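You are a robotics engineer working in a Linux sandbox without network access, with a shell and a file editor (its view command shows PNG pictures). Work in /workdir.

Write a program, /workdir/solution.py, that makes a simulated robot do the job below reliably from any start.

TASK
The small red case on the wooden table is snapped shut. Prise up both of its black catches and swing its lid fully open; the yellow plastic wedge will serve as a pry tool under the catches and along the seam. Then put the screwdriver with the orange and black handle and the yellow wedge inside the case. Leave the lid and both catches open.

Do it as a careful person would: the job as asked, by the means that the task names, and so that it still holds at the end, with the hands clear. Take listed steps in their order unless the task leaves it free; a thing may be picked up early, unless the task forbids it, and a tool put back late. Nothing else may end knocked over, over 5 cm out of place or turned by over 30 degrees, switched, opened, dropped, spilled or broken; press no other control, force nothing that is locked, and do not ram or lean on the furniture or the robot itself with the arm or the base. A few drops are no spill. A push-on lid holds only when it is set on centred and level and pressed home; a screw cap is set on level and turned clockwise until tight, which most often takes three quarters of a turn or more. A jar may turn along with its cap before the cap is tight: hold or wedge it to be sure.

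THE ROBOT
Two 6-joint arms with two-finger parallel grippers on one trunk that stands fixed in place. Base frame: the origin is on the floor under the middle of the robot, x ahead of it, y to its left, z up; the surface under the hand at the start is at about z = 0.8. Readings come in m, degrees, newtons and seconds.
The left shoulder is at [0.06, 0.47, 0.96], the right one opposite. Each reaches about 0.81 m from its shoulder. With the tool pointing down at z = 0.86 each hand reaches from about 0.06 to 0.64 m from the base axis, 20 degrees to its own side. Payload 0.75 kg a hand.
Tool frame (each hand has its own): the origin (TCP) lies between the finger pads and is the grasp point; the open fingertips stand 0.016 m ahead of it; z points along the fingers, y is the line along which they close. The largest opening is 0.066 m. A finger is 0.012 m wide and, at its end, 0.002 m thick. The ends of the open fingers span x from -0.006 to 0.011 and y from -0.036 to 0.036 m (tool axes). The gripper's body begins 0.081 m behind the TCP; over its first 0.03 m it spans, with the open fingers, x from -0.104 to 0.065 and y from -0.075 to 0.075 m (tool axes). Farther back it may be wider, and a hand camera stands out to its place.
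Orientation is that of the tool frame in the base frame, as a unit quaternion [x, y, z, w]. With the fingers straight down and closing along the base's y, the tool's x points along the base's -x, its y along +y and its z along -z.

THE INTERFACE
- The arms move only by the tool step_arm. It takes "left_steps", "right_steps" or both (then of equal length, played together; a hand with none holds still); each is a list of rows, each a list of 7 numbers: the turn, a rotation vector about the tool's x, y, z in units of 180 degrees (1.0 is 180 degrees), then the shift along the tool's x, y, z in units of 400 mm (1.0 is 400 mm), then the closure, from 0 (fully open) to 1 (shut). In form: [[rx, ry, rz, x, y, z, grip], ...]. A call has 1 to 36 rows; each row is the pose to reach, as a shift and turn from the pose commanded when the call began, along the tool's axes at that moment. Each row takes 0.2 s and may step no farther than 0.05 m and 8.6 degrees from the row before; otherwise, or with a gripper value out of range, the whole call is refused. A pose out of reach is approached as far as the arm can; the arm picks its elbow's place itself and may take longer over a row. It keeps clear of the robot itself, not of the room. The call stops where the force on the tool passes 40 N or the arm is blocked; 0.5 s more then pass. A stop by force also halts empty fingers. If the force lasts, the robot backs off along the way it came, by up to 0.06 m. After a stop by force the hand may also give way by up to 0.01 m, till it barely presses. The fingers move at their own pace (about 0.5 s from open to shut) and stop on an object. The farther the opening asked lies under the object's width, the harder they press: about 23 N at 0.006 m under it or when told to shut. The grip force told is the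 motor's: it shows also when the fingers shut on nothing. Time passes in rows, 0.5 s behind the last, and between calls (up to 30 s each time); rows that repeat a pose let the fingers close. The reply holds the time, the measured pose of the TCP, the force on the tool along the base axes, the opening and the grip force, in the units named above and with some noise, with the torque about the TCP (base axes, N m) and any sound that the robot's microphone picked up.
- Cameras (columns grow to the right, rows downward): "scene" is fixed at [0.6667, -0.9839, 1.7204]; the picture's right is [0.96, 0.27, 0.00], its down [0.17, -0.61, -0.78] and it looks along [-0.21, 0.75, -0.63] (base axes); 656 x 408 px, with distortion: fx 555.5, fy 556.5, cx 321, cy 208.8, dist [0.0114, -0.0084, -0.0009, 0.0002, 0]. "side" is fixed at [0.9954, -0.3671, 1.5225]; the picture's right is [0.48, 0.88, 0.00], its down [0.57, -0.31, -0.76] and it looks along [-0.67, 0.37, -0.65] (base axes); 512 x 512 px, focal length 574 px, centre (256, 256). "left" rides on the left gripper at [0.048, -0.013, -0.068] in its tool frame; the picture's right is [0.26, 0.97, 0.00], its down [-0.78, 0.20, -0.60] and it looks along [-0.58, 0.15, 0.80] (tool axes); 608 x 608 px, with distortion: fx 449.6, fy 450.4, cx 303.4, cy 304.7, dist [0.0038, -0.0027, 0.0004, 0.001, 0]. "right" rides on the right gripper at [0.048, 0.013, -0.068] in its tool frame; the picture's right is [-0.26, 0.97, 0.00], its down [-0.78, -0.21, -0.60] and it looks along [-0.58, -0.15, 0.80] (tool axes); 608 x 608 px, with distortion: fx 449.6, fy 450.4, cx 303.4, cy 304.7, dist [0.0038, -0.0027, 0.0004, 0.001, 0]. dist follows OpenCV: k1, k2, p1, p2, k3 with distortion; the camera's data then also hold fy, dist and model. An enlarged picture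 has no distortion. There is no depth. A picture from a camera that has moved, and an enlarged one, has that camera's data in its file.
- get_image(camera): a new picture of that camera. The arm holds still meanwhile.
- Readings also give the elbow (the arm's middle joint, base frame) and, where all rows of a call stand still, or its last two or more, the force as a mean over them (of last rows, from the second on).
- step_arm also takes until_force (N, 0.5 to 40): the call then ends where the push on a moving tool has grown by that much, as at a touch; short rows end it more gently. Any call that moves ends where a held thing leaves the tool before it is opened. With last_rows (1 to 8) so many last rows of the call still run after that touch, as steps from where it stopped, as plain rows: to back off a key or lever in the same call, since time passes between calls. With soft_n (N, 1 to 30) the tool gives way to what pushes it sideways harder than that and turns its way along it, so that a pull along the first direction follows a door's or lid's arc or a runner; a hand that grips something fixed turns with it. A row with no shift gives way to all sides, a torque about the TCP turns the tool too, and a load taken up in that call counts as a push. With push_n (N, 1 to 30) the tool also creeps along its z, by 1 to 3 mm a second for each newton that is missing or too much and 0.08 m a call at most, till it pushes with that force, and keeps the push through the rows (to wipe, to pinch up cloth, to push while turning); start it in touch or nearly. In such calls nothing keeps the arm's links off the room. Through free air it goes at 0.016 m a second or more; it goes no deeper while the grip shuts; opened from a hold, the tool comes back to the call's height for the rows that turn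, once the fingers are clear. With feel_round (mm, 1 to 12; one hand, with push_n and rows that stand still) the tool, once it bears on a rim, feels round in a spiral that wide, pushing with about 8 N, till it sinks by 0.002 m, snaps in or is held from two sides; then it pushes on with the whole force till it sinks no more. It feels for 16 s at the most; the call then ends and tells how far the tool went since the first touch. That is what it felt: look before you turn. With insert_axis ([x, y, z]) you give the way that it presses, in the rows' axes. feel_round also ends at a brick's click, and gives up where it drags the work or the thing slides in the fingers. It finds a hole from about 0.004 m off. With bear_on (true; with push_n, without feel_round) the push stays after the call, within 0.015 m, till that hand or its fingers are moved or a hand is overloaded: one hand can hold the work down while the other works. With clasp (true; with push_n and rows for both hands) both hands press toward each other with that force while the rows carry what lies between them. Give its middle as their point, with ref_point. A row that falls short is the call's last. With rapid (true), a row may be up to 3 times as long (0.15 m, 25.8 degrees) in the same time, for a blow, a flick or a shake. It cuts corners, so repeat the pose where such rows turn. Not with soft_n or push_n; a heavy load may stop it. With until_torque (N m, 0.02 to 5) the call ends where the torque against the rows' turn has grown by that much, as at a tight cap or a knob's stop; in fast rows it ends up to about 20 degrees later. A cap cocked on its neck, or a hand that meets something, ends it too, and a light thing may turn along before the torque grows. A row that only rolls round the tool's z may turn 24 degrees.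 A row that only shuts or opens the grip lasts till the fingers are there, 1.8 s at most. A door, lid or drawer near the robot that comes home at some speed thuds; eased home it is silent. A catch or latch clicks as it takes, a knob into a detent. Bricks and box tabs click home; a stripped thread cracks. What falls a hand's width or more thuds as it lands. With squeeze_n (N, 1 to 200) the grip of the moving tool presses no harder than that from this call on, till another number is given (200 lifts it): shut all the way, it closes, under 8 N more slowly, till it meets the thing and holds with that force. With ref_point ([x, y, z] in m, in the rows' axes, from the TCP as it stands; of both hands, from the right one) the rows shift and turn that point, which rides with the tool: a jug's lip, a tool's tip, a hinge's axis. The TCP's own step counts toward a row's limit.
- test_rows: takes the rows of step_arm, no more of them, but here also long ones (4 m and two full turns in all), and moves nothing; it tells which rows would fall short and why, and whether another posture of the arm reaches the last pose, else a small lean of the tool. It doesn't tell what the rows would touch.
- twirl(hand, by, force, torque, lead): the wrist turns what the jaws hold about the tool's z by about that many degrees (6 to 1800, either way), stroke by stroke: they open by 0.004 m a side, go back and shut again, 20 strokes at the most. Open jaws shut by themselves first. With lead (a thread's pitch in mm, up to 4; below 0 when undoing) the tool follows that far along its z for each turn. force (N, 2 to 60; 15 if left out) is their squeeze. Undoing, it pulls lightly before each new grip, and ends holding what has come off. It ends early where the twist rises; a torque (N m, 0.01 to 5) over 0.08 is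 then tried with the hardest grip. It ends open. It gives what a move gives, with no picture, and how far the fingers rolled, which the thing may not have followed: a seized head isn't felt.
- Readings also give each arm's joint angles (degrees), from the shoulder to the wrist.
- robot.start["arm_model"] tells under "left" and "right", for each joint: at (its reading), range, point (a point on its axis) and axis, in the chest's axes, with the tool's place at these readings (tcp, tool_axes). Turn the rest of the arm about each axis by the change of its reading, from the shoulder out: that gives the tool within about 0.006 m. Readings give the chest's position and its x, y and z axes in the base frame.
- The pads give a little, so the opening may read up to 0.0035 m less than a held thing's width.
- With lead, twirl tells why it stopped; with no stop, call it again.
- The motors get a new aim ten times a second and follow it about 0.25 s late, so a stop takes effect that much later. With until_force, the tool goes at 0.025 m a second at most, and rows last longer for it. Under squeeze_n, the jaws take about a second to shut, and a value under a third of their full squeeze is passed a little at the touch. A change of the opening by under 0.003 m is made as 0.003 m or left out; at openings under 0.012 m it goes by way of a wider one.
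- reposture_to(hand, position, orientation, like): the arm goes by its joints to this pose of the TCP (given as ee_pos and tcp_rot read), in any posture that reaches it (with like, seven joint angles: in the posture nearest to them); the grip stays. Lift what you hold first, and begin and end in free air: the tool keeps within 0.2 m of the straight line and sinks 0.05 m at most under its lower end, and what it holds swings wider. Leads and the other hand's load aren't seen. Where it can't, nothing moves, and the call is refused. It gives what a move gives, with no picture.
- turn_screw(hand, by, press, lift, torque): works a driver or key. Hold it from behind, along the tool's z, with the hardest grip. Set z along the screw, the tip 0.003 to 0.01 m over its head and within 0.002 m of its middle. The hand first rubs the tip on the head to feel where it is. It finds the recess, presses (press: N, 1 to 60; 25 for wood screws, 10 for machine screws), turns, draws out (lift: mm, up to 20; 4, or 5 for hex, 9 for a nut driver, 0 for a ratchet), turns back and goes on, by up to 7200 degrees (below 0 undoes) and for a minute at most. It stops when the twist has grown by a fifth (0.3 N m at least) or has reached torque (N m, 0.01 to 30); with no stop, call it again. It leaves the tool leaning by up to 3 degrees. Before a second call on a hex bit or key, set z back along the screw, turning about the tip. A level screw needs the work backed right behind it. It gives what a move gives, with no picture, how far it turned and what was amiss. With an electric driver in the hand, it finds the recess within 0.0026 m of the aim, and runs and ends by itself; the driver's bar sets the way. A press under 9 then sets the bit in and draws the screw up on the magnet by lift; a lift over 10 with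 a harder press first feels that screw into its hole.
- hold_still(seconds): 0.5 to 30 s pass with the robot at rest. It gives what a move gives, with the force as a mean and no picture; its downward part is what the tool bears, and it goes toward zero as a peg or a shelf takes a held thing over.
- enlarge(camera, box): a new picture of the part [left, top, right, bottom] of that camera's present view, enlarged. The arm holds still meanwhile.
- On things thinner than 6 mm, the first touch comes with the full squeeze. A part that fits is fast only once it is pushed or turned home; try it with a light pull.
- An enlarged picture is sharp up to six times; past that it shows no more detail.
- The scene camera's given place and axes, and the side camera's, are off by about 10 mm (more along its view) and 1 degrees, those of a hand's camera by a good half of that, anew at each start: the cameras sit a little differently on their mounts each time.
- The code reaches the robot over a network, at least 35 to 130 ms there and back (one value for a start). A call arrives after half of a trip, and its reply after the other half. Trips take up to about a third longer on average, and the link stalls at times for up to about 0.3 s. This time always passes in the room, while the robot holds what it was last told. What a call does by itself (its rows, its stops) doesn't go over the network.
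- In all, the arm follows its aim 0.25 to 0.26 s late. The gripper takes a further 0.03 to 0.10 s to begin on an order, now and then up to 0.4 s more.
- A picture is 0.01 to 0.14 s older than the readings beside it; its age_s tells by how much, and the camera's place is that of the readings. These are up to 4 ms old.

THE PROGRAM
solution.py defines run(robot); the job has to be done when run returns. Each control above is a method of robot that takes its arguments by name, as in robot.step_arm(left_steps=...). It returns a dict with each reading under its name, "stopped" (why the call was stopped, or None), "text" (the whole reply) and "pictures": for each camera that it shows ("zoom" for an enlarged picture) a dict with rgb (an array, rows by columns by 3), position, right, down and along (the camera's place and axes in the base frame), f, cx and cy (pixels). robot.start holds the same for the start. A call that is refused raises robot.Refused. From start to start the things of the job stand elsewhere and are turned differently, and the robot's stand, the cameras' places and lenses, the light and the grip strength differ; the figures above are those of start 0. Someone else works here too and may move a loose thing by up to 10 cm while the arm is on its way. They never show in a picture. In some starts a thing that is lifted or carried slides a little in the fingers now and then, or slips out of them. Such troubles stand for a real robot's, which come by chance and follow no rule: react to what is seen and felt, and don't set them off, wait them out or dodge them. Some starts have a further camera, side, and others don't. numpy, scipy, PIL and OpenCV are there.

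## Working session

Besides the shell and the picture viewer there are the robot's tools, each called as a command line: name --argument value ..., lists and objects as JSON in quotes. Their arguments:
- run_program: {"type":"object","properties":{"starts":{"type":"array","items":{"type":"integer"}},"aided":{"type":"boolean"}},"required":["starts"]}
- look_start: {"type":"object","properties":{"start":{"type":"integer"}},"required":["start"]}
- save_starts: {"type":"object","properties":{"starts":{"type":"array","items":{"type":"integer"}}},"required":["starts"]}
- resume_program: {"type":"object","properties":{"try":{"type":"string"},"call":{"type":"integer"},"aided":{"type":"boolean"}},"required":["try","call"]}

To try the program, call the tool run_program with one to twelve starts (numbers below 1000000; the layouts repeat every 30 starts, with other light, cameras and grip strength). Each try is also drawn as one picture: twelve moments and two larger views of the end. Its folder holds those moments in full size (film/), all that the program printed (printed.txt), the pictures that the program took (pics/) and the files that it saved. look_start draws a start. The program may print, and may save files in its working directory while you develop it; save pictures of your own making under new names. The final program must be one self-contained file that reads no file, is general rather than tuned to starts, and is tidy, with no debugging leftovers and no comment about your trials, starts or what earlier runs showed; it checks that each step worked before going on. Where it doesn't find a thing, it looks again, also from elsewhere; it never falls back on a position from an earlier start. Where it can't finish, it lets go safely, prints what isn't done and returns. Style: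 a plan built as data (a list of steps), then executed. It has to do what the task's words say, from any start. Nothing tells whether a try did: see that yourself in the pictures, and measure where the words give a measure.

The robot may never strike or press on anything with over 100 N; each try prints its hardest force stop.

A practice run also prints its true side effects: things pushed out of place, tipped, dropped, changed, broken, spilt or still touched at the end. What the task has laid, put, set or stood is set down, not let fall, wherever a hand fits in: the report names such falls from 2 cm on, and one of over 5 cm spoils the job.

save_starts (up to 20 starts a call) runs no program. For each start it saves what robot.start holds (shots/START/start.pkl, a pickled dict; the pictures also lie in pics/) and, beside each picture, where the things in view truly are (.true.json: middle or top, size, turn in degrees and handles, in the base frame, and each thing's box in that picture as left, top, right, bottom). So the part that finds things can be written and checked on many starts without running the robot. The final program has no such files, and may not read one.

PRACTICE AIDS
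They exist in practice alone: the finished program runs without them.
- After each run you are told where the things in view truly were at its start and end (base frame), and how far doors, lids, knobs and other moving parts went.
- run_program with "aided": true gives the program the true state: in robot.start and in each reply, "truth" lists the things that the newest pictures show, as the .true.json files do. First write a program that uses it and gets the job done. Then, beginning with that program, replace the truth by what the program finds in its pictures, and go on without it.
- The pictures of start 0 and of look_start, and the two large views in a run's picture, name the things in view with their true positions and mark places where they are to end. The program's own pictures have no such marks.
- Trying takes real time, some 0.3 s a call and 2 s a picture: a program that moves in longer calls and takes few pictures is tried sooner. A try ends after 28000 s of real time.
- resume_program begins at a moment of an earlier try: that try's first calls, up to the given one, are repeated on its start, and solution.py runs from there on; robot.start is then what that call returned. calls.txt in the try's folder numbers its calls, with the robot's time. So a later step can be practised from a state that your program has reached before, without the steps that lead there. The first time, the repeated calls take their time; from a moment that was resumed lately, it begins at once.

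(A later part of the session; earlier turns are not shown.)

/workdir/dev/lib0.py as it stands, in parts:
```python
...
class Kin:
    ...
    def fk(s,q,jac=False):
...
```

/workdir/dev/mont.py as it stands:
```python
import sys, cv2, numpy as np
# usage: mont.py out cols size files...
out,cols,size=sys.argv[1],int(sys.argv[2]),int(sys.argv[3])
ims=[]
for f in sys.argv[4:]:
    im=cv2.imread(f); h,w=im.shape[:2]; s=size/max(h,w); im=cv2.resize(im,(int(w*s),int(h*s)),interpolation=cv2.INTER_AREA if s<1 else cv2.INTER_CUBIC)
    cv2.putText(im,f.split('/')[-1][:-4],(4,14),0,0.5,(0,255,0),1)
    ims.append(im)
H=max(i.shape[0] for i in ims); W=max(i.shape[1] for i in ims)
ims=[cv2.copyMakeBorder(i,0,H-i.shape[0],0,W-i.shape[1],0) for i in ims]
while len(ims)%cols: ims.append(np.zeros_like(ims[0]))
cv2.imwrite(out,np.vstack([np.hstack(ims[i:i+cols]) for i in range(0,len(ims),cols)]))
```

```bash
cd /workdir; cat > dev/t4.py <<'E'
from lib0 import *
S=pickle.load(open('runs/010_start1/moves.pkl','rb')); K=Kin(S['start'],'right'); D=S['D']
for d in D:
    T,J=K.fk(d['q'],True); Jw=J[:3]+np.cross(J[3:].T,-0.1997*T[:3,2]).T
    d['tw']=(Jw.T@d['F'])[:3]; d['tt']=(J[:3].T@d['F']); d['tm']=J[3:].T@d['m']; d['lag']=d['qc']-d['q']
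for j in range(6):
    S=[d for d in D if d['tag']==f'j{j}']; print('joint',j)
    print(' dq ',np.round([d['q'][j]-D[0]['q'][j] for d in S],2)); print(' lag',np.round([d['lag'][j] for d in S],2))
    if j<3: print(' tw ',np.round([d['tw'][j] for d in S],2), np.polyfit([d['lag'][j] for d in S],[d['tw'][j] for d in S],1), 'others',np.std([d['tw'] for d in S],0).round(2),np.std([d['tt'][:3] for d in S],0).round(2))
    else: print(' tm ',np.round([d['tm'][j] for d in S],2))
for d in D:
    if d['tag']=='press': print(d['M'][:3,3].round(4),d['lag'].round(2),np.round(d['F'],0),d['tw'].round(1),d['tt'].round(1))
E
python3 dev/t4.py; python3 dev/mont.py dev/a.png 3 480 $(ls runs/010_start1/pics/*right.png | sed -n '2,4p;6,8p')
```

```text
joint 0
 dq  [ 0.23  0.58  1.26  1.12  0.72  0.39  0.17 -0.33 -0.25 -0.58 -1.22 -1.15 -0.9  -0.57 -0.53]
 lag [ 0.01  0.26  0.17  0.02  0.12  0.14  0.07  0.26 -0.11 -0.09 -0.05  0.19  0.24  0.2   0.47]
 tw  [-0.27 -0.15 -0.32  0.39  0.15  0.36  0.25  0.36  0.25  0.31  0.29 -0.18 -0.15 -0.29 -0.11] [-0.793  0.16 ] others [0.26 0.16 0.76] [0.3  0.7  1.39]
joint 1
 dq  [ 0.06  0.95  2.05  2.04  2.03  1.97  1.73  1.39  0.97  0.49 -0.53 -0.56 -0.56 -0.56 -0.55]
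 lag [ 0.61  0.72  0.63  0.14 -0.36 -0.8  -1.07 -1.23 -1.31 -1.34 -1.31 -0.76 -0.26  0.24  0.72]
 tw  [-1.51 -1.39 -1.55 -0.24  0.84  2.16  2.82  3.06  3.21  3.28  3.09  2.32  0.49 -0.47 -1.57] [-2.411  0.102] others [0.16 1.9  0.8 ] [0.23 1.41 1.4 ]
joint 2
 dq  [ 0.92  1.77  2.75  2.82  2.43  2.04  1.47  0.93  0.48 -0.05 -1.06 -1.08 -0.64 -0.24  0.34]
 lag [-0.02  0.13  0.15 -0.42 -0.53 -0.64 -0.57 -0.53 -0.58 -0.55 -0.54 -0.02  0.04  0.14  0.06]
 tw  [-2.18 -1.88 -1.5   1.69  2.65  2.18  2.61  2.44  2.3   2.53  2.18 -0.35 -2.31 -1.77 -2.12] [-6.445 -1.227] others [0.2  0.28 2.08] [0.32 1.71 3.95]
joint 3
 dq  [ 0.21  1.33  1.67  1.72  1.26  0.82  0.74  0.27 -0.04 -0.5  -0.67 -0.67 -0.39 -0.38 -0.38]
 lag [-0.44 -0.95 -0.7  -1.04 -0.88 -0.74 -0.96 -0.79 -0.78 -0.63 -1.06 -0.76 -0.73 -0.44 -0.15]
 tm  [-0.07 -0.08 -0.1  -0.07  0.1   0.1   0.15  0.05  0.07  0.07  0.15  0.08 -0.07 -0.06 -0.06]
joint 4
 dq  [-0.28 -0.09  0.81  0.96  0.57  0.02  0.06 -0.36 -0.47 -0.8  -1.17 -1.35 -1.14 -1.1  -0.67]
 lag [ 0.13  0.55  0.24 -0.2  -0.11  0.13 -0.2  -0.08 -0.27 -0.24 -0.47  0.    0.1   0.36  0.23]
 tm  [-0.33 -0.36 -0.27 -0.32 -0.05  0.09  0.06  0.24  0.12  0.2   0.18  0.35 -0.31 -0.09 -0.19]
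joint 5
 dq  [-0.15  0.14  0.72  0.83  0.16 -0.1  -0.1  -0.09 -0.69 -0.67 -1.58 -1.57 -1.01 -0.99 -0.67]
 lag [0.37 0.69 0.7  0.29 0.66 0.63 0.33 0.02 0.32 0.01 0.3  0.6  0.34 0.62 0.6 ]
 tm  [ 0.05 -0.01 -0.02 -0.03 -0.04  0.11  0.08  0.1   0.08  0.02  0.02 -0.05  0.02  0.02 -0.02]
[ 0.472 -0.221  0.835] [ 0.01  0.36  0.4  -2.14  0.14  2.24] [2. 3. 5.] [ 0.5 -1.7 -1.8] [ 0.7 -2.8 -2.9 -0.1 -1.  -0. ]
[ 0.472 -0.222  0.82 ] [ 0.02  0.4   0.3  -1.07  0.26  1.09] [2. 2. 4.] [ 0.3 -1.3 -1.4] [ 0.5 -2.2 -2.3 -0.1 -0.6 -0. ]
[ 0.474 -0.22   0.819] [-0.08  1.5   0.31 -1.21  0.05  1.24] [-8. -3. 15.] [ 0.7 -5.5 -0.9] [ 0.6 -5.9 -1.2 -0.1 -0.1 -0. ]
[ 0.476 -0.218  0.819] [-0.05  2.74  0.2  -1.    0.15  1.19] [-19. -10.  25.] [ 0.9 -9.5  0.2] [ 0.6 -9.1  0.6  0.   0.5  0. ]
[ 0.478 -0.215  0.82 ] [0. 0. 0. 0. 0. 0.] [ 3.  2. -1.] [-0.   0.5 -0.6] [ 0.1  0.1 -0.9 -0.1 -0.1 -0. ]
[ 0.481 -0.214  0.819] [0. 0. 0. 0. 0. 0.] [-2. -1.  2.] [ 0.2 -0.6  0.2] [ 0.1 -0.5  0.3  0.  -0.   0. ]
[ 0.484 -0.212  0.819] [0. 0. 0. 0. 0. 0.] [-2.  0.  1.] [ 0.4 -0.5  0. ] [ 0.5 -0.5  0.  -0.  -0.1 -0. ]
[ 0.486 -0.21   0.819] [0. 0. 0. 0. 0. 0.] [-1. -2.  2.] [-0.5 -0.6  0.1] [-0.7 -0.5  0.2  0.   0.3  0. ]
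[ 0.487 -0.209  0.819] [0. 0. 0. 0. 0. 0.] [-1.  1.  2.] [ 0.5 -0.7 -0.3] [ 0.7 -0.9 -0.5 -0.  -0.2 -0. ]
[ 0.485 -0.212  0.819] [-0.24  3.1   1.4   1.79 -0.25 -1.38] [ 5.  3. 12.] [-0.2 -4.4 -3.5] [-0.1 -6.8 -5.9 -0.3  0.2 -0. ]
[ 0.479 -0.217  0.819] [-0.05  0.87  1.18  1.8   0.21 -1.78] [12.  7. -1.] [-0.3  0.5 -3.1] [-0.  -1.7 -5.2 -0.3 -0.9 -0. ]
[ 0.47  -0.224  0.821] [-0.03 -1.38  0.25  2.44  0.2  -2.59] [ 11.   7. -10.] [-0.2  3.8 -1.2] [ 0.2  2.7 -2.4 -0.1 -1.1 -0. ]
```

View /workdir/dev/a.png

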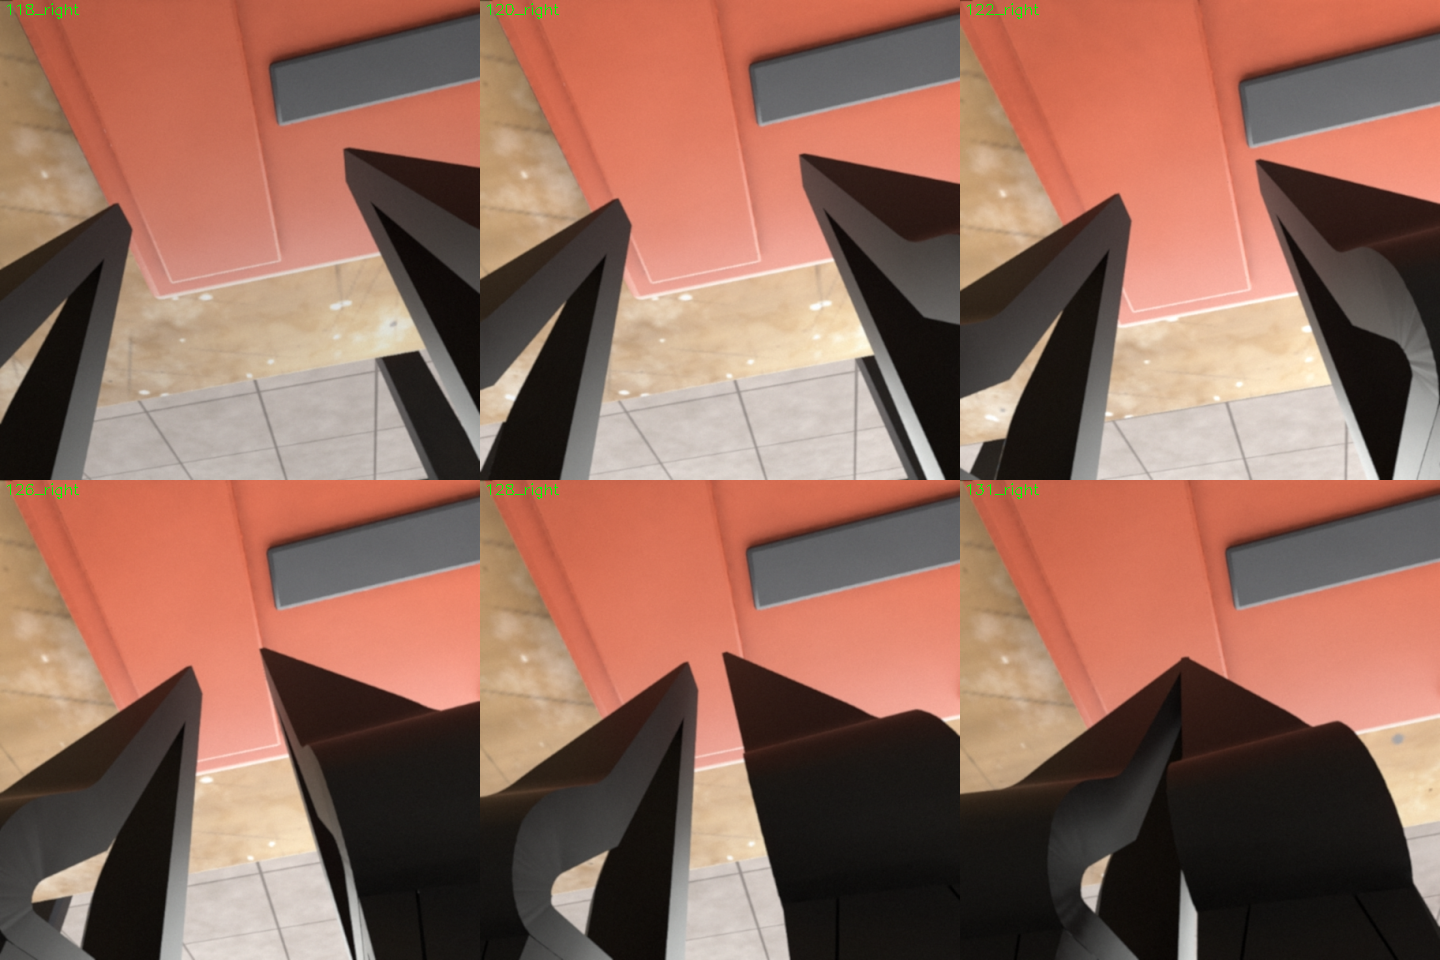

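```bash
cd /workdir; ls; ls dev; cat dev/lib0.py; cat dev/vis0.py; cat dev/par.json
```

```text
dev
pics
runs
shots
solution.py
start0
__pycache__
a.png
fits.pkl
fits2.pkl
fric.py
lib0.py
m0.png
m12.png
m18.png
m6.png
mont.py
par.json
summ.py
t1.py
t2.py
t3.py
t4.py
vis0.py
import numpy as np, pickle, time
from scipy.spatial.transform import Rotation as Rot
np.set_printoptions(precision=3,suppress=True,linewidth=160)
def rz(a): return Rot.from_euler('z',a,degrees=True).as_matrix()
def ry(a): return Rot.from_euler('y',a,degrees=True).as_matrix()
def rx(a): return Rot.from_euler('x',a,degrees=True).as_matrix()
def TT(R,p):
    T=np.eye(4); T[:3,:3]=R; T[:3,3]=p; return T
def pose(r,h): return TT(Rot.from_quat(r[h+'_tcp_rot']).as_matrix(),r[h+'_ee_pos'])
DOWN=np.diag([-1.,1,-1])
def mk(p,pitch=0,yaw=0,roll=0): return TT(rz(yaw)@ry(-pitch)@DOWN@rz(roll),p)
inv=np.linalg.inv
class Kin:
    def __init__(s,start,h):
        m=start['arm_model'][h]; k=[0,1,3,4,5,6]
        s.at=np.array(m['at'])[k]; s.rng=np.array(m['range'])[k]; s.pt=np.array(m['point'])[k]+start['chest position']
        s.ax=np.array(m['axis'])[k]; s.ax/=np.linalg.norm(s.ax,axis=1)[:,None]
        s.T0=TT(Rot.from_matrix(np.array(m['tool_axes']).T).as_matrix(),np.array(m['tcp'])+start['chest position'])
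    def fk(s,q,jac=False):
        T=np.eye(4); A=[];P=[]
        Rs=Rot.from_rotvec(s.ax*np.radians(q-s.at)[:,None]).as_matrix()
        for i in range(6):
            A.append(T[:3,:3]@s.ax[i]); P.append(T[:3,:3]@s.pt[i]+T[:3,3])
            T=T@TT(Rs[i],s.pt[i]-Rs[i]@s.pt[i])
        T=T@s.T0
        if not jac: return T
        A=np.array(A);P=np.array(P)
        return T,np.vstack([np.cross(A,T[:3,3]-P).T,A.T])
    def ik(s,Td,q,n=40):
        q=np.array(q,float)
        for i in range(n):
            T,J=s.fk(q,True)
            e=np.r_[Td[:3,3]-T[:3,3],0.2*Rot.from_matrix(Td[:3,:3]@T[:3,:3].T).as_rotvec()]
            if np.linalg.norm(e)<2e-4: break
            J[3:]*=0.2
            d=np.degrees(J.T@np.linalg.solve(J@J.T+1e-4*np.eye(6),e))
            d*=min(1,20/np.abs(d).max())
            q=np.clip(q+d,s.rng[:,0],s.rng[:,1])
        return q,np.linalg.norm(e)
def joints(r,h): return np.array(r[h+'_joint angles'])[[0,1,3,4,5,6]]
class Bot:
    def __init__(s,robot):
        s.robot=robot; s.r=robot.start; s.cmd={h:pose(s.r,h) for h in('left','right')}; s.g={'left':0,'right':0}; s.log=[]
        s.kin={h:Kin(robot.start,h) for h in s.cmd} if 'arm_model' in robot.start else None
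        s.truth={}; s.upd(s.r)
    def upd(s,r):
        for t in r.get('truth',[]) if isinstance(r.get('truth',[]),list) else r['truth']['things']: s.truth[t['name']]=t
    def go(s,h,T,g=None,step=0.03,hold=2,quiet=False,**kw):
        if g is not None: s.g[h]=g
        D=inv(s.cmd[h])@T
        rv=Rot.from_matrix(D[:3,:3]).as_rotvec(); t=D[:3,3]
        n=int(max(1,np.ceil(np.linalg.norm(t)/step),np.ceil(np.degrees(np.linalg.norm(rv))/7)))
        rows=[list(rv*k/n/np.pi)+list(t*k/n/0.4)+[s.g[h]] for k in range(1,n+1)]
        rows=[[float(v) for v in r] for r in rows+[rows[-1]]*hold]
        r=s.robot.step_arm(**{h+'_steps':rows},**kw); s.cmd[h]=T.copy(); s.r=r; s.upd(r)
        M=pose(r,h); extra={k:v for k,v in r.items() if not any(w in k for w in('ee_pos','tcp_rot','wrist_force','mean force','moment','opening','gripper_force','joint angles','elbow','chest','truth','pictures','text','time','allow')) and v is not None}
        if not quiet or extra: print(h,T[:3,3],'err',np.round((M[:3,3]-T[:3,3])*1000,1),np.round(np.degrees(Rot.from_matrix(M[:3,:3]@T[:3,:3].T).as_rotvec()),1),'F',r.get(h+'_mean force',r[h+'_wrist_force']),'op',r[h+'_opening'],extra or '')
        if r['stopped'] or any('reach' in k for k in r): s.cmd[h]=M
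        return r
    def pic(s,c,box=None):
        r=s.robot.get_image(camera=c) if box is None else s.robot.enlarge(camera=c,box=[int(v) for v in box])
        s.upd(r); p=dict(list(r['pictures'].values())[0]); p['cam']=c; p['read']={k:v for k,v in s.r.items() if k not in('pictures','text')}; p['truth']=r.get('truth'); s.log.append(p); return p
    def save(s): pickle.dump(s.log,open('log.pkl','wb'))
def proj(p,X):
    d=np.asarray(X)-p['position']; z=d@p['along']
    return np.stack([p['cx']+p['f']*(d@p['right'])/z,p['cy']+p.get('fy',p['f'])*(d@p['down'])/z],-1)
import sys; sys.path.insert(0,'/workdir/dev')
from lib0 import *
import cv2
PAR=dict(bx=.095,by=.13,bz=.042,lx=.095,ly=.13,lz=.066,lr=.005,px=.076,py0=.045,py1=.115,pz=.069,
  hx=.011,hxo=0.,hy=.039,hz=.069,lipx=.107,lipy=.04,lip0=.051,lip1=.057,c0=.104,c1=.098,cw=.018,cz0=.022,hook=.086,hk0=.069,hk1=.073,
  sx=.046,sy=.139,sz0=.024,sz1=.034,ty=.05,tz0=.01,tz1=.032,cr=.001,sr=.002,hr=.0007)
RED,GREY,NONE=0,1,2
def boxes(P):
    g=lambda *a:a
    B=[g([-P['bx'],-P['by'],0.],[P['bx'],P['by'],P['bz']],.0015,RED,0),
       g([-P['lx'],-P['ly'],.043],[P['lx'],P['ly'],P['lz']],P['lr'],RED,1),
       g([P['hxo']-P['hx'],-P['hy'],P['lz']],[P['hxo']+P['hx'],P['hy'],P['hz']],P['hr'],GREY,1),
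       g([-P['lipx'],-P['lipy'],P['lip0']],[-P['lx']+.002,P['lipy'],P['lip1']],.0015,RED,1),
       g([-P['bx']-.0004,-P['ty'],P['tz0']],[-P['bx'],P['ty'],P['tz1']],0.,GREY,0)]
    for s,part in((1,2),(-1,3)):
        ys=lambda a,b:sorted([s*a,s*b])
        y=ys(P['py0'],P['py1']); B.append(g([-P['px'],y[0],P['lz']],[P['px'],y[1],P['pz']],.0005,RED,1))
        y=ys(P['by'],P['sy']); B.append(g([-P['sx'],y[0],P['sz0']],[P['sx'],y[1],P['sz1']],P['sr'],GREY,0))
        y=ys(.0775-P['cw'],.0775+P['cw'])
        B.append(g([-P['c0'],y[0],P['cz0']],[-P['c1'],y[1],P['hk1']],P['cr'],GREY,part))
        B.append(g([-P['c0'],y[0],P['hk0']],[-P['hook'],y[1],P['hk1']],P['cr'],GREY,part))
    return [(np.array(a),np.array(b),r,c,p) for a,b,r,c,p in B]
class View:
    def __init__(s,p):
        s.K=np.array([[p['f'],0,p['cx']],[0,p.get('fy',p['f']),p['cy']],[0,0,1.]])
        rgb=p['rgb']
        if 'dist' in p: rgb=cv2.undistort(rgb,s.K,np.array(p['dist'],float))
        s.rgb=rgb; s.T=TT(Rot.from_matrix(np.array([p['right'],p['down'],p['along']]).T).as_matrix(),p['position'])
        f=cv2.GaussianBlur(rgb.astype(np.float32),(0,0),0.8); S=f.sum(2)+30
        a=(f[...,0]-f[...,1])/S; b=(f[...,1]-f[...,2])/S
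        s.feat=np.stack([a-b,a,a+b]); s.ok=np.ones(a.shape,np.uint8); s.cache={}
    def px(s,X): return X[...,:2]/X[...,2:]*[s.K[0,0],s.K[1,1]]+s.K[:2,2]
    def rays(s,u): return np.c_[(u-s.K[:2,2])/[s.K[0,0],s.K[1,1]],np.ones(len(u))]
    def grads(s,sig):
        if sig not in s.cache:
            G=[cv2.GaussianBlur(f,(0,0),sig) for f in s.feat]
            s.cache[sig]=np.array([np.dstack([cv2.Sobel(g,cv2.CV_32F,1,0),cv2.Sobel(g,cv2.CV_32F,0,1)]) for g in G])*(sig*2.5/8)
        return s.cache[sig]
def cast(B,o,d):
    best=np.full(len(d),np.inf); idx=np.full(len(d),-1)
    with np.errstate(divide='ignore',invalid='ignore'):
        for i,(lo,hi,r,c,p) in enumerate(B):
            t0=(lo+.15*r-o)/d; t1=(hi-.15*r-o)/d
            a=np.minimum(t0,t1).max(1); b=np.maximum(t0,t1).min(1)
            m=(a<b)&(a>0)&(a<best); best[m]=a[m]; idx[m]=i
    return idx,best
def edge_pts(B,o,spec):
    lo=np.array([b[0] for b in B]);hi=np.array([b[1] for b in B]);r=np.array([b[2] for b in B])
    bi=spec[:,0].astype(int); ax=spec[:,1].astype(int); fr=spec[:,2:5]
    X=(lo+r[:,None])[bi]*(1-fr)+(hi-r[:,None])[bi]*fr
    n=np.cross(np.eye(3)[ax],X-o); n/=np.linalg.norm(n,axis=1)[:,None]
    n*=np.sign(((X-(lo+hi)[bi]/2)*n).sum(1))[:,None]
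    return X+n*r[bi,None],n
def outline(B,T,V,step=.004):
    o=inv(T)[:3,3]; spec=[]
    for i,(lo,hi,r,c,p) in enumerate(B):
        for ax in range(3):
            j,k=(ax+1)%3,(ax+2)%3; L=hi[ax]-lo[ax]-2*r
            if L<.003: continue
            n=max(1,int(L/(step*(1 if c==GREY else 2))))
            for a in(0,1):
                for b in(0,1):
                    fa=o[j]>hi[j]-r if a else o[j]<lo[j]+r; fb=o[k]>hi[k]-r if b else o[k]<lo[k]+r
                    if fa==fb: continue
                    f=np.zeros((n,3)); f[:,ax]=(np.arange(n)+.5)/n; f[:,j]=a; f[:,k]=b
                    spec.append(np.c_[np.full(n,i),np.full(n,ax),f])
    spec=np.vstack(spec); X,n=edge_pts(B,o,spec); bi=spec[:,0].astype(int)
    r=np.array([b[2] for b in B])[bi,None]; cls=np.array([b[3] for b in B]+[NONE])
    ii,_=cast(B,o,X-n*(.0006+.1*r)-o); io,to=cast(B,o,X+n*(.0008+.35*r)-o); io2,_=cast(B,o,X+n*(.002+.35*r)-o)
    ok=(ii==bi)&(cls[io]!=cls[bi])&(cls[io2]==cls[io])&(to>0.97)
    Xc=X@T[:3,:3].T+T[:3,3]; ok&=Xc[:,2]>.02
    u=V.px(Xc); e=V.px((X+.001*np.eye(3)[spec[:,1].astype(int)])@T[:3,:3].T+T[:3,3])-u
    m=np.c_[-e[:,1],e[:,0]]; m/=np.linalg.norm(m,axis=1)[:,None]+1e-9
    m*=np.sign(((V.px((X+.001*n)@T[:3,:3].T+T[:3,3])-u)*m).sum(1))[:,None]
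    ci,co=cls[bi],cls[io]
    ft=np.where((ci==RED)&(co==NONE),0,np.where(co==NONE,2,1)); sg=np.where(ci==RED,-1.,1.)
    return dict(spec=spec[ok],X=X[ok],u=u[ok],m=m[ok],ft=ft[ok],sg=sg[ok])
def look(V,E,U,sig):
    G=V.grads(sig); h,w=V.ok.shape
    x=np.rint(U[...,0]).astype(int); y=np.rint(U[...,1]).astype(int); ins=(x>2)&(x<w-3)&(y>2)&(y<h-3)
    x=np.clip(x,0,w-1); y=np.clip(y,0,h-1); ins&=V.ok[y,x]>0
    return (G[E['ft'][:,None],y,x]*(E['m']*E['sg'][:,None])[:,None]).sum(2)*ins,ins
def match(V,E,rng,sig):
    s=np.arange(-rng,rng+1.); g,ins=look(V,E,E['u'][:,None]+E['m'][:,None]*s[None,:,None],sig)
    gw=g*(1-.4*(s/rng)**2); k=gw.argmax(1); i=np.arange(len(k)); pk=g[i,k]
    w=np.maximum(g-.6*pk[:,None],0)*(np.abs(s[None]-s[k][:,None])<=2*sig+1)
    off=(w*s).sum(1)/(w.sum(1)+1e-9); seen=ins[:,rng]
    return off,np.clip((pk-.015)/.05,0,1)*seen*(k>0)*(k<2*rng),seen
def fit(V,B,T,st=.02,sr=.08,coarse=90):
    T0=T.copy()
    if coarse:
        E=outline(B,T,V); s=np.arange(-coarse,coarse+1,4.); D=np.stack(np.meshgrid(s,s),-1).reshape(-1,2); best=(-1e9,)
        c=np.array(V.ok.shape[::-1])/2
        for a in(-4,0,4):
          for z in(.95,1,1.05):
            R=rz(a)[:2,:2]*z; g,ins=look(V,E,((E['u']-c)@R.T+c)[:,None]+D[None],4.)
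            sc=np.clip(g,-.03,.08).sum(0); k=sc.argmax()
            if sc[k]>best[0]: best=(sc[k],(E['u']-c)@R.T+c+D[k])
        U=best[1]; w=((U>0)&(U<c*2)).all(1)*1.
        for it in range(3):
            Xc=E['X']@T[:3,:3].T+T[:3,3]; r=U-V.px(Xc)
            T=step(V,T,T0,np.r_[Xc,Xc],np.repeat(np.eye(2),len(r),0),r.T.ravel(),np.r_[w,w]/400,st,sr)
    for rng,sig in((18,3.),(14,3.),(9,2.),(6,2.),(4,1.),(4,1.),(3,1.)):
        E=outline(B,T,V); off,w,seen=match(V,E,rng,sig); U=E['u']+E['m']*off[:,None]
        for it in range(3):
            Xc=E['X']@T[:3,:3].T+T[:3,3]; r=((U-V.px(Xc))*E['m']).sum(1)
            T=step(V,T,T0,Xc,E['m'],r,w/(1+(r/(rng/4))**2)/8,st,sr)
    E.update(U=U,w=w,r=r,seen=seen)
    return T,E
def step(V,T,T0,Xc,m,r,w,st,sr):
    f=np.array([V.K[0,0],V.K[1,1]]); a=m*f/Xc[:,2:]; a=np.c_[a,-(a*Xc[:,:2]).sum(1)/Xc[:,2]]
    J=np.c_[np.cross(Xc,a),a]; D=T@inv(T0); e=np.r_[Rot.from_matrix(D[:3,:3]).as_rotvec(),D[:3,3]]
    L=np.diag([sr**-2]*3+[st**-2]*3)
    x=np.linalg.solve((J.T*w)@J+L,(J.T*w)@r-L@e)
    return TT(Rot.from_rotvec(x[:3]).as_matrix(),x[3:])@T
def draw(V,E):
    im=V.rgb[:,:,::-1].copy(); im[V.ok==0]//=2
    for u,w,r in zip(E['u'],E['w'],E['r']):
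        cv2.circle(im,tuple(int(v*16) for v in np.clip(u,-999,2000)),20,(0,255,0) if w>.3 and abs(r)<1.5 else (255,0,0),-1,cv2.LINE_AA,4)
    return im
def fingermask(V,h):
    P=[np.array([[150,275],[180,315],[135,608],[0,608],[0,405]]),np.array([[452,200],[608,225],[608,570],[450,250]])]
    for p in P:
        if h=='left': p=np.c_[607-p[:,0],p[:,1]]
        cv2.fillPoly(V.ok,[p],0); cv2.polylines(V.ok,[p],True,0,70)
{"bx": 0.09362428171041073, "by": 0.12477982003421355, "bz": 0.042, "lx": 0.09392037022899986, "ly": 0.12507449367960546, "lz": 0.06771245489136783, "lr": 0.00841590530017829, "px": 0.076, "py0": 0.045, "py1": 0.115, "pz": 0.06934789435944115, "hx": 0.011795325219117407, "hxo": 0.0014653335544129835, "hy": 0.042149069789440025, "hz": 0.06914489224878799, "lipx": 0.10557507519937809, "lipy": 0.03974004427584708, "lip0": 0.053791337623413336, "lip1": 0.06044520213563934, "c0": 0.10146695676610273, "c1": 0.0965742076666607, "cw": 0.017895961612568175, "cz0": 0.019462099888824875, "hook": 0.08442611177718616, "hk0": 0.07180115593846194, "hk1": 0.07480932526985794, "sx": 0.04941255105636398, "sy": 0.13844503750638448, "sz0": 0.020409629479244976, "sz1": 0.03287364009714812, "ty": 0.052800755367712726, "tz0": 0.009529486892399661, "tz1": 0.03161564229665202, "cr": 0.001, "sr": 0.002, "hr": 0.0007}
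```

```bash
cd /workdir; cat dev/t3.py; cat solution.py; ls runs; ls runs/009_start1; ls shots/0 shots/0/pics; cat shots/0/pics/000_scene.true.json
```

```text
from vis0 import *
from scipy.optimize import least_squares
F=pickle.load(open('dev/fits2.pkl','rb')); logs={d:pickle.load(open(d+'/log.pkl','rb')) for d in {f['d'] for f in F}}
ex=lambda x: TT(Rot.from_rotvec(x[:3]).as_matrix(),x[3:])
for d in sorted(logs):
  if '009' not in d: continue
  st=pickle.load(open(d+'/moves.pkl','rb'))['start']
  for h in('right','left'):
    K=Kin(st,h); obs=[]
    for f in F:
        if f['d']!=d: continue
        p=logs[d][f['i']]
        if p['cam']!=h or f['q']<.9: continue
        M=pose(p['read'],h); q,_=K.ik(M,joints(p['read'],h)); Tc=View(p).T
        obs.append((q,M,inv(M)@Tc,f['T'],f['c']))
    def res(x,pri=True):
        R=[]
        for q,M,C,T,c in obs:
            Tt=K.fk(q+x[:6])@inv(K.fk(q))@M@C@ex(np.r_[np.radians(x[6:9]),x[9:12]/1000])
            Tcase=Tt@T; a=np.array([-.05,0,.065,1])
            R.append(np.r_[((Tcase@a)[:3]-c-a[:3]-[-.0017,0,0])*1000,np.degrees(Rot.from_matrix(Tcase[:3,:3]).as_rotvec())*2])
        R=np.array(R)
        return np.r_[R.ravel(),x[:6]/2,x[6:9]/.7,x[9:12]/4] if pri else R/[1,1,1,2,2,2]
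    x=least_squares(res,np.zeros(12),loss='soft_l1').x; R=res(x,False)
    print(d[-6:],h,len(obs),'off',x[:6].round(1),'mount',x[6:].round(1),'rms',R.std(0).round(1),'before',np.sqrt((res(x*0,False)**2).mean(0)).round(1))
    if d.endswith('1'): print(np.c_[R.round(1),[o[0].round() for o in obs]])
import sys; sys.path.insert(0,'/workdir/dev')
from lib0 import *
def run(robot):
    b=Bot(robot); out=open('out.txt','w'); sys.stdout=out; h='right'; K=b.kin[h]; D=[]
    def rec(tag):
        r=b.r; M=pose(r,h); q,_=K.ik(M,joints(r,h)); qc,_=K.ik(b.cmd[h],q)
        D.append(dict(tag=tag,q=q,qc=qc,M=M,F=r.get(h+'_mean force',r[h+'_wrist_force']),m=r[h+'_moment']))
    c=np.array(b.truth['bit case']['centre'])
    b.go('left',mk([0.3,0.42,1.12]),quiet=True)
    T=mk([0.40,-0.22,0.95],20,20); b.go(h,T); q0,_=K.ik(T,joints(b.r,h)); rec('base')
    for j in range(6):
        for d in (0.5,1.5,2.5,2,1.5,1,0.5,0,-.5,-1,-2,-1.5,-1,-.5,0):
            q=q0.copy(); q[j]+=d*(1 if j in(1,2) else .6); b.go(h,K.fk(q),quiet=True,hold=4); rec(f'j{j}')
    T=mk([c[0]+0.02,c[1]-0.05,0.93],0,0); b.go(h,T)
    for g in (0,.2,.4,.6,.7,.85,1):
        b.go(h,T,g=g,hold=4); b.pic(h)
    T=mk([c[0],c[1]-0.22,0.9],35,20); b.go(h,T)
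    for z in (.83,.815,.805,.795,.785,.775,.765,.755,.765,.785,.805,.83):
        T[2,3]=z; b.go(h,T,step=.005,hold=3); rec('press')
    pickle.dump(dict(D=D,start=robot.start),open('moves.pkl','wb')); b.save(); out.flush()
002_start0
003_start13
003_start15
003_start6
004_start6
005_start6
006_start6
007_start6
008_start6
009_start1
009_start2
009_start3
010_start1
calls.txt
film
film.png
log.pkl
moves.pkl
out.txt
pics
printed.txt
solution.py
shots/0:
pics
start.pkl

shots/0/pics:
000_left.json
000_left.png
000_left.true.json
000_right.json
000_right.png
000_right.true.json
000_scene.json
000_scene.png
000_scene.true.json
000_side.json
000_side.png
000_side.true.json
{"time_s": 0.0, "things": [{"name": "bit case left catch", "centre": [0.413, 0.058, 0.852], "handles": [[0.412, 0.057, 0.87]], "moves": "turns", "axis": [0.0, -1.0, 0.0], "pivot": [0.412, 0.058, 0.822], "now": -0.0, "shut_open": [0.0, 80.0], "box": [327, 181, 337, 200]}, {"name": "bit case right catch", "centre": [0.413, -0.097, 0.852], "handles": [[0.412, -0.098, 0.87]], "moves": "turns", "axis": [0.0, -1.0, 0.0], "pivot": [0.412, -0.097, 0.822], "now": -0.0, "shut_open": [0.0, 80.0], "box": [310, 221, 321, 248]}, {"name": "bit case lid", "centre": [0.513, -0.02, 0.856], "handles": [[0.418, -0.02, 0.854]], "moves": "turns", "axis": [0.0, 1.0, 0.0], "pivot": [0.611, -0.02, 0.843], "now": -0.0, "shut_open": [0.0, 105.0], "box": [310, 178, 411, 266]}, {"name": "cross screwdriver", "centre": [0.535, 0.223, 0.815], "size": [0.204, 0.034, 0.031], "yaw": 175.0, "tilt": 0, "foot_top_z": [0.8, 0.831], "handles": [[0.591, 0.218, 0.815]], "box": [353, 168, 428, 187]}, {"name": "tile wedge", "centre": [0.48, -0.31, 0.807], "size": [0.08, 0.022, 0.014], "yaw": -7.0, "tilt": 0, "foot_top_z": [0.8, 0.814], "box": [296, 317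, 337, 338]}, {"name": "bit case", "centre": [0.513, -0.02, 0.821], "size": [0.278, 0.19, 0.042], "yaw": -90.0, "tilt": 0, "foot_top_z": [0.8, 0.842], "box": [308, 201, 411, 281]}]}
```

View /workdir/start0/pics/000_scene.png

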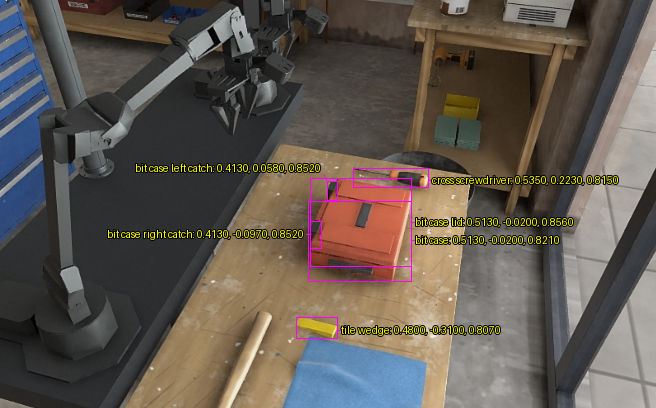

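View /workdir/start0/pics/000_side.png

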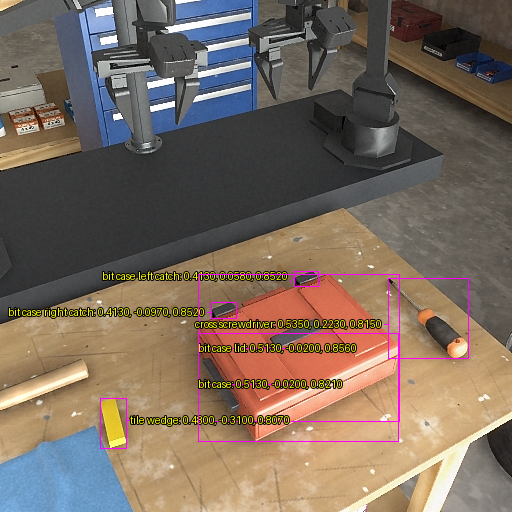

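```bash
cd /workdir; cat dev/mont.py; python dev/mont.py dev/a.png 4 400 $(for s in 0 1 2 3; do echo shots/$s/pics/000_left.png shots/$s/pics/000_right.png; done); python - <<'E'
import pickle,numpy as np
s=pickle.load(open('shots/0/start.pkl','rb'))
print(s['arm_model']['right'])
print([k for k in s]); print({k:v for k,v in s['pictures']['right'].items() if k!='rgb'})
E
```

```text
import sys, cv2, numpy as np
# usage: mont.py out cols size files...
out,cols,size=sys.argv[1],int(sys.argv[2]),int(sys.argv[3])
ims=[]
for f in sys.argv[4:]:
    im=cv2.imread(f); h,w=im.shape[:2]; s=size/max(h,w); im=cv2.resize(im,(int(w*s),int(h*s)),interpolation=cv2.INTER_AREA if s<1 else cv2.INTER_CUBIC)
    cv2.putText(im,f.split('/')[-1][:-4],(4,14),0,0.5,(0,255,0),1)
    ims.append(im)
H=max(i.shape[0] for i in ims); W=max(i.shape[1] for i in ims)
ims=[cv2.copyMakeBorder(i,0,H-i.shape[0],0,W-i.shape[1],0) for i in ims]
while len(ims)%cols: ims.append(np.zeros_like(ims[0]))
cv2.imwrite(out,np.vstack([np.hstack(ims[i:i+cols]) for i in range(0,len(ims),cols)]))
{'at': [59.72, 12.77, 0.0, 57.55, 0.06, 110.39, 59.71], 'range': [[-175.0, 175.0], [-104.0, 70.0], [0.0, 0.0], [2.0, 178.0], [-175.0, 175.0], [-105.0, 126.0], [-175.0, 175.0]], 'point': [[0.06, -0.47, -0.048], [0.06, -0.47, 0.0], [0.06, -0.47, 0.0], [0.1227, -0.3626, 0.2794], [0.2177, -0.2, 0.3468], [0.2652, -0.1187, 0.3804], [0.2644, -0.1197, 0.2757]], 'axis': [[0.0, 0.0, 1.0], [-0.8636, 0.5042, 0.0], [0.0, 0.0, 0.0], [-0.8636, 0.5042, 0.0], [0.4748, 0.8131, 0.3367], [-0.8637, 0.5039, 0.001], [-0.0071, -0.0102, -0.9999]], 'slides': [False, False, False, False, False, False, False], 'tcp': [0.2638, -0.1207, 0.1807], 'tool_axes': [[-1.0, 0.0004, 0.0063], [0.0003, 0.9999, -0.0102], [-0.0063, -0.0102, -0.9999]]}
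['stopped', 'text', 'time', 'left_ee_pos', 'left_tcp_rot', 'left_wrist_force', 'left_moment', 'left_opening', 'left_gripper_force', 'left_joint angles', 'left_elbow', 'right_ee_pos', 'right_tcp_rot', 'right_wrist_force', 'right_moment', 'right_opening', 'right_gripper_force', 'right_joint angles', 'right_elbow', 'chest position', 'chest axes', 'pictures', 'arm_model']
{'position': array([ 0.2168, -0.1084,  1.2087]), 'right': array([ 0.2555,  0.9667, -0.0112]), 'down': array([ 0.7792, -0.199 ,  0.5943]), 'along': array([ 0.5723, -0.1606, -0.8042]), 'f': 449.6, 'cx': 303.4, 'cy': 304.7, 'fy': 450.4, 'dist': array([ 0.0038, -0.0027,  0.0004,  0.001 ,  0.    ]), 'model': 'radial', 'age_s': 0.015}
```

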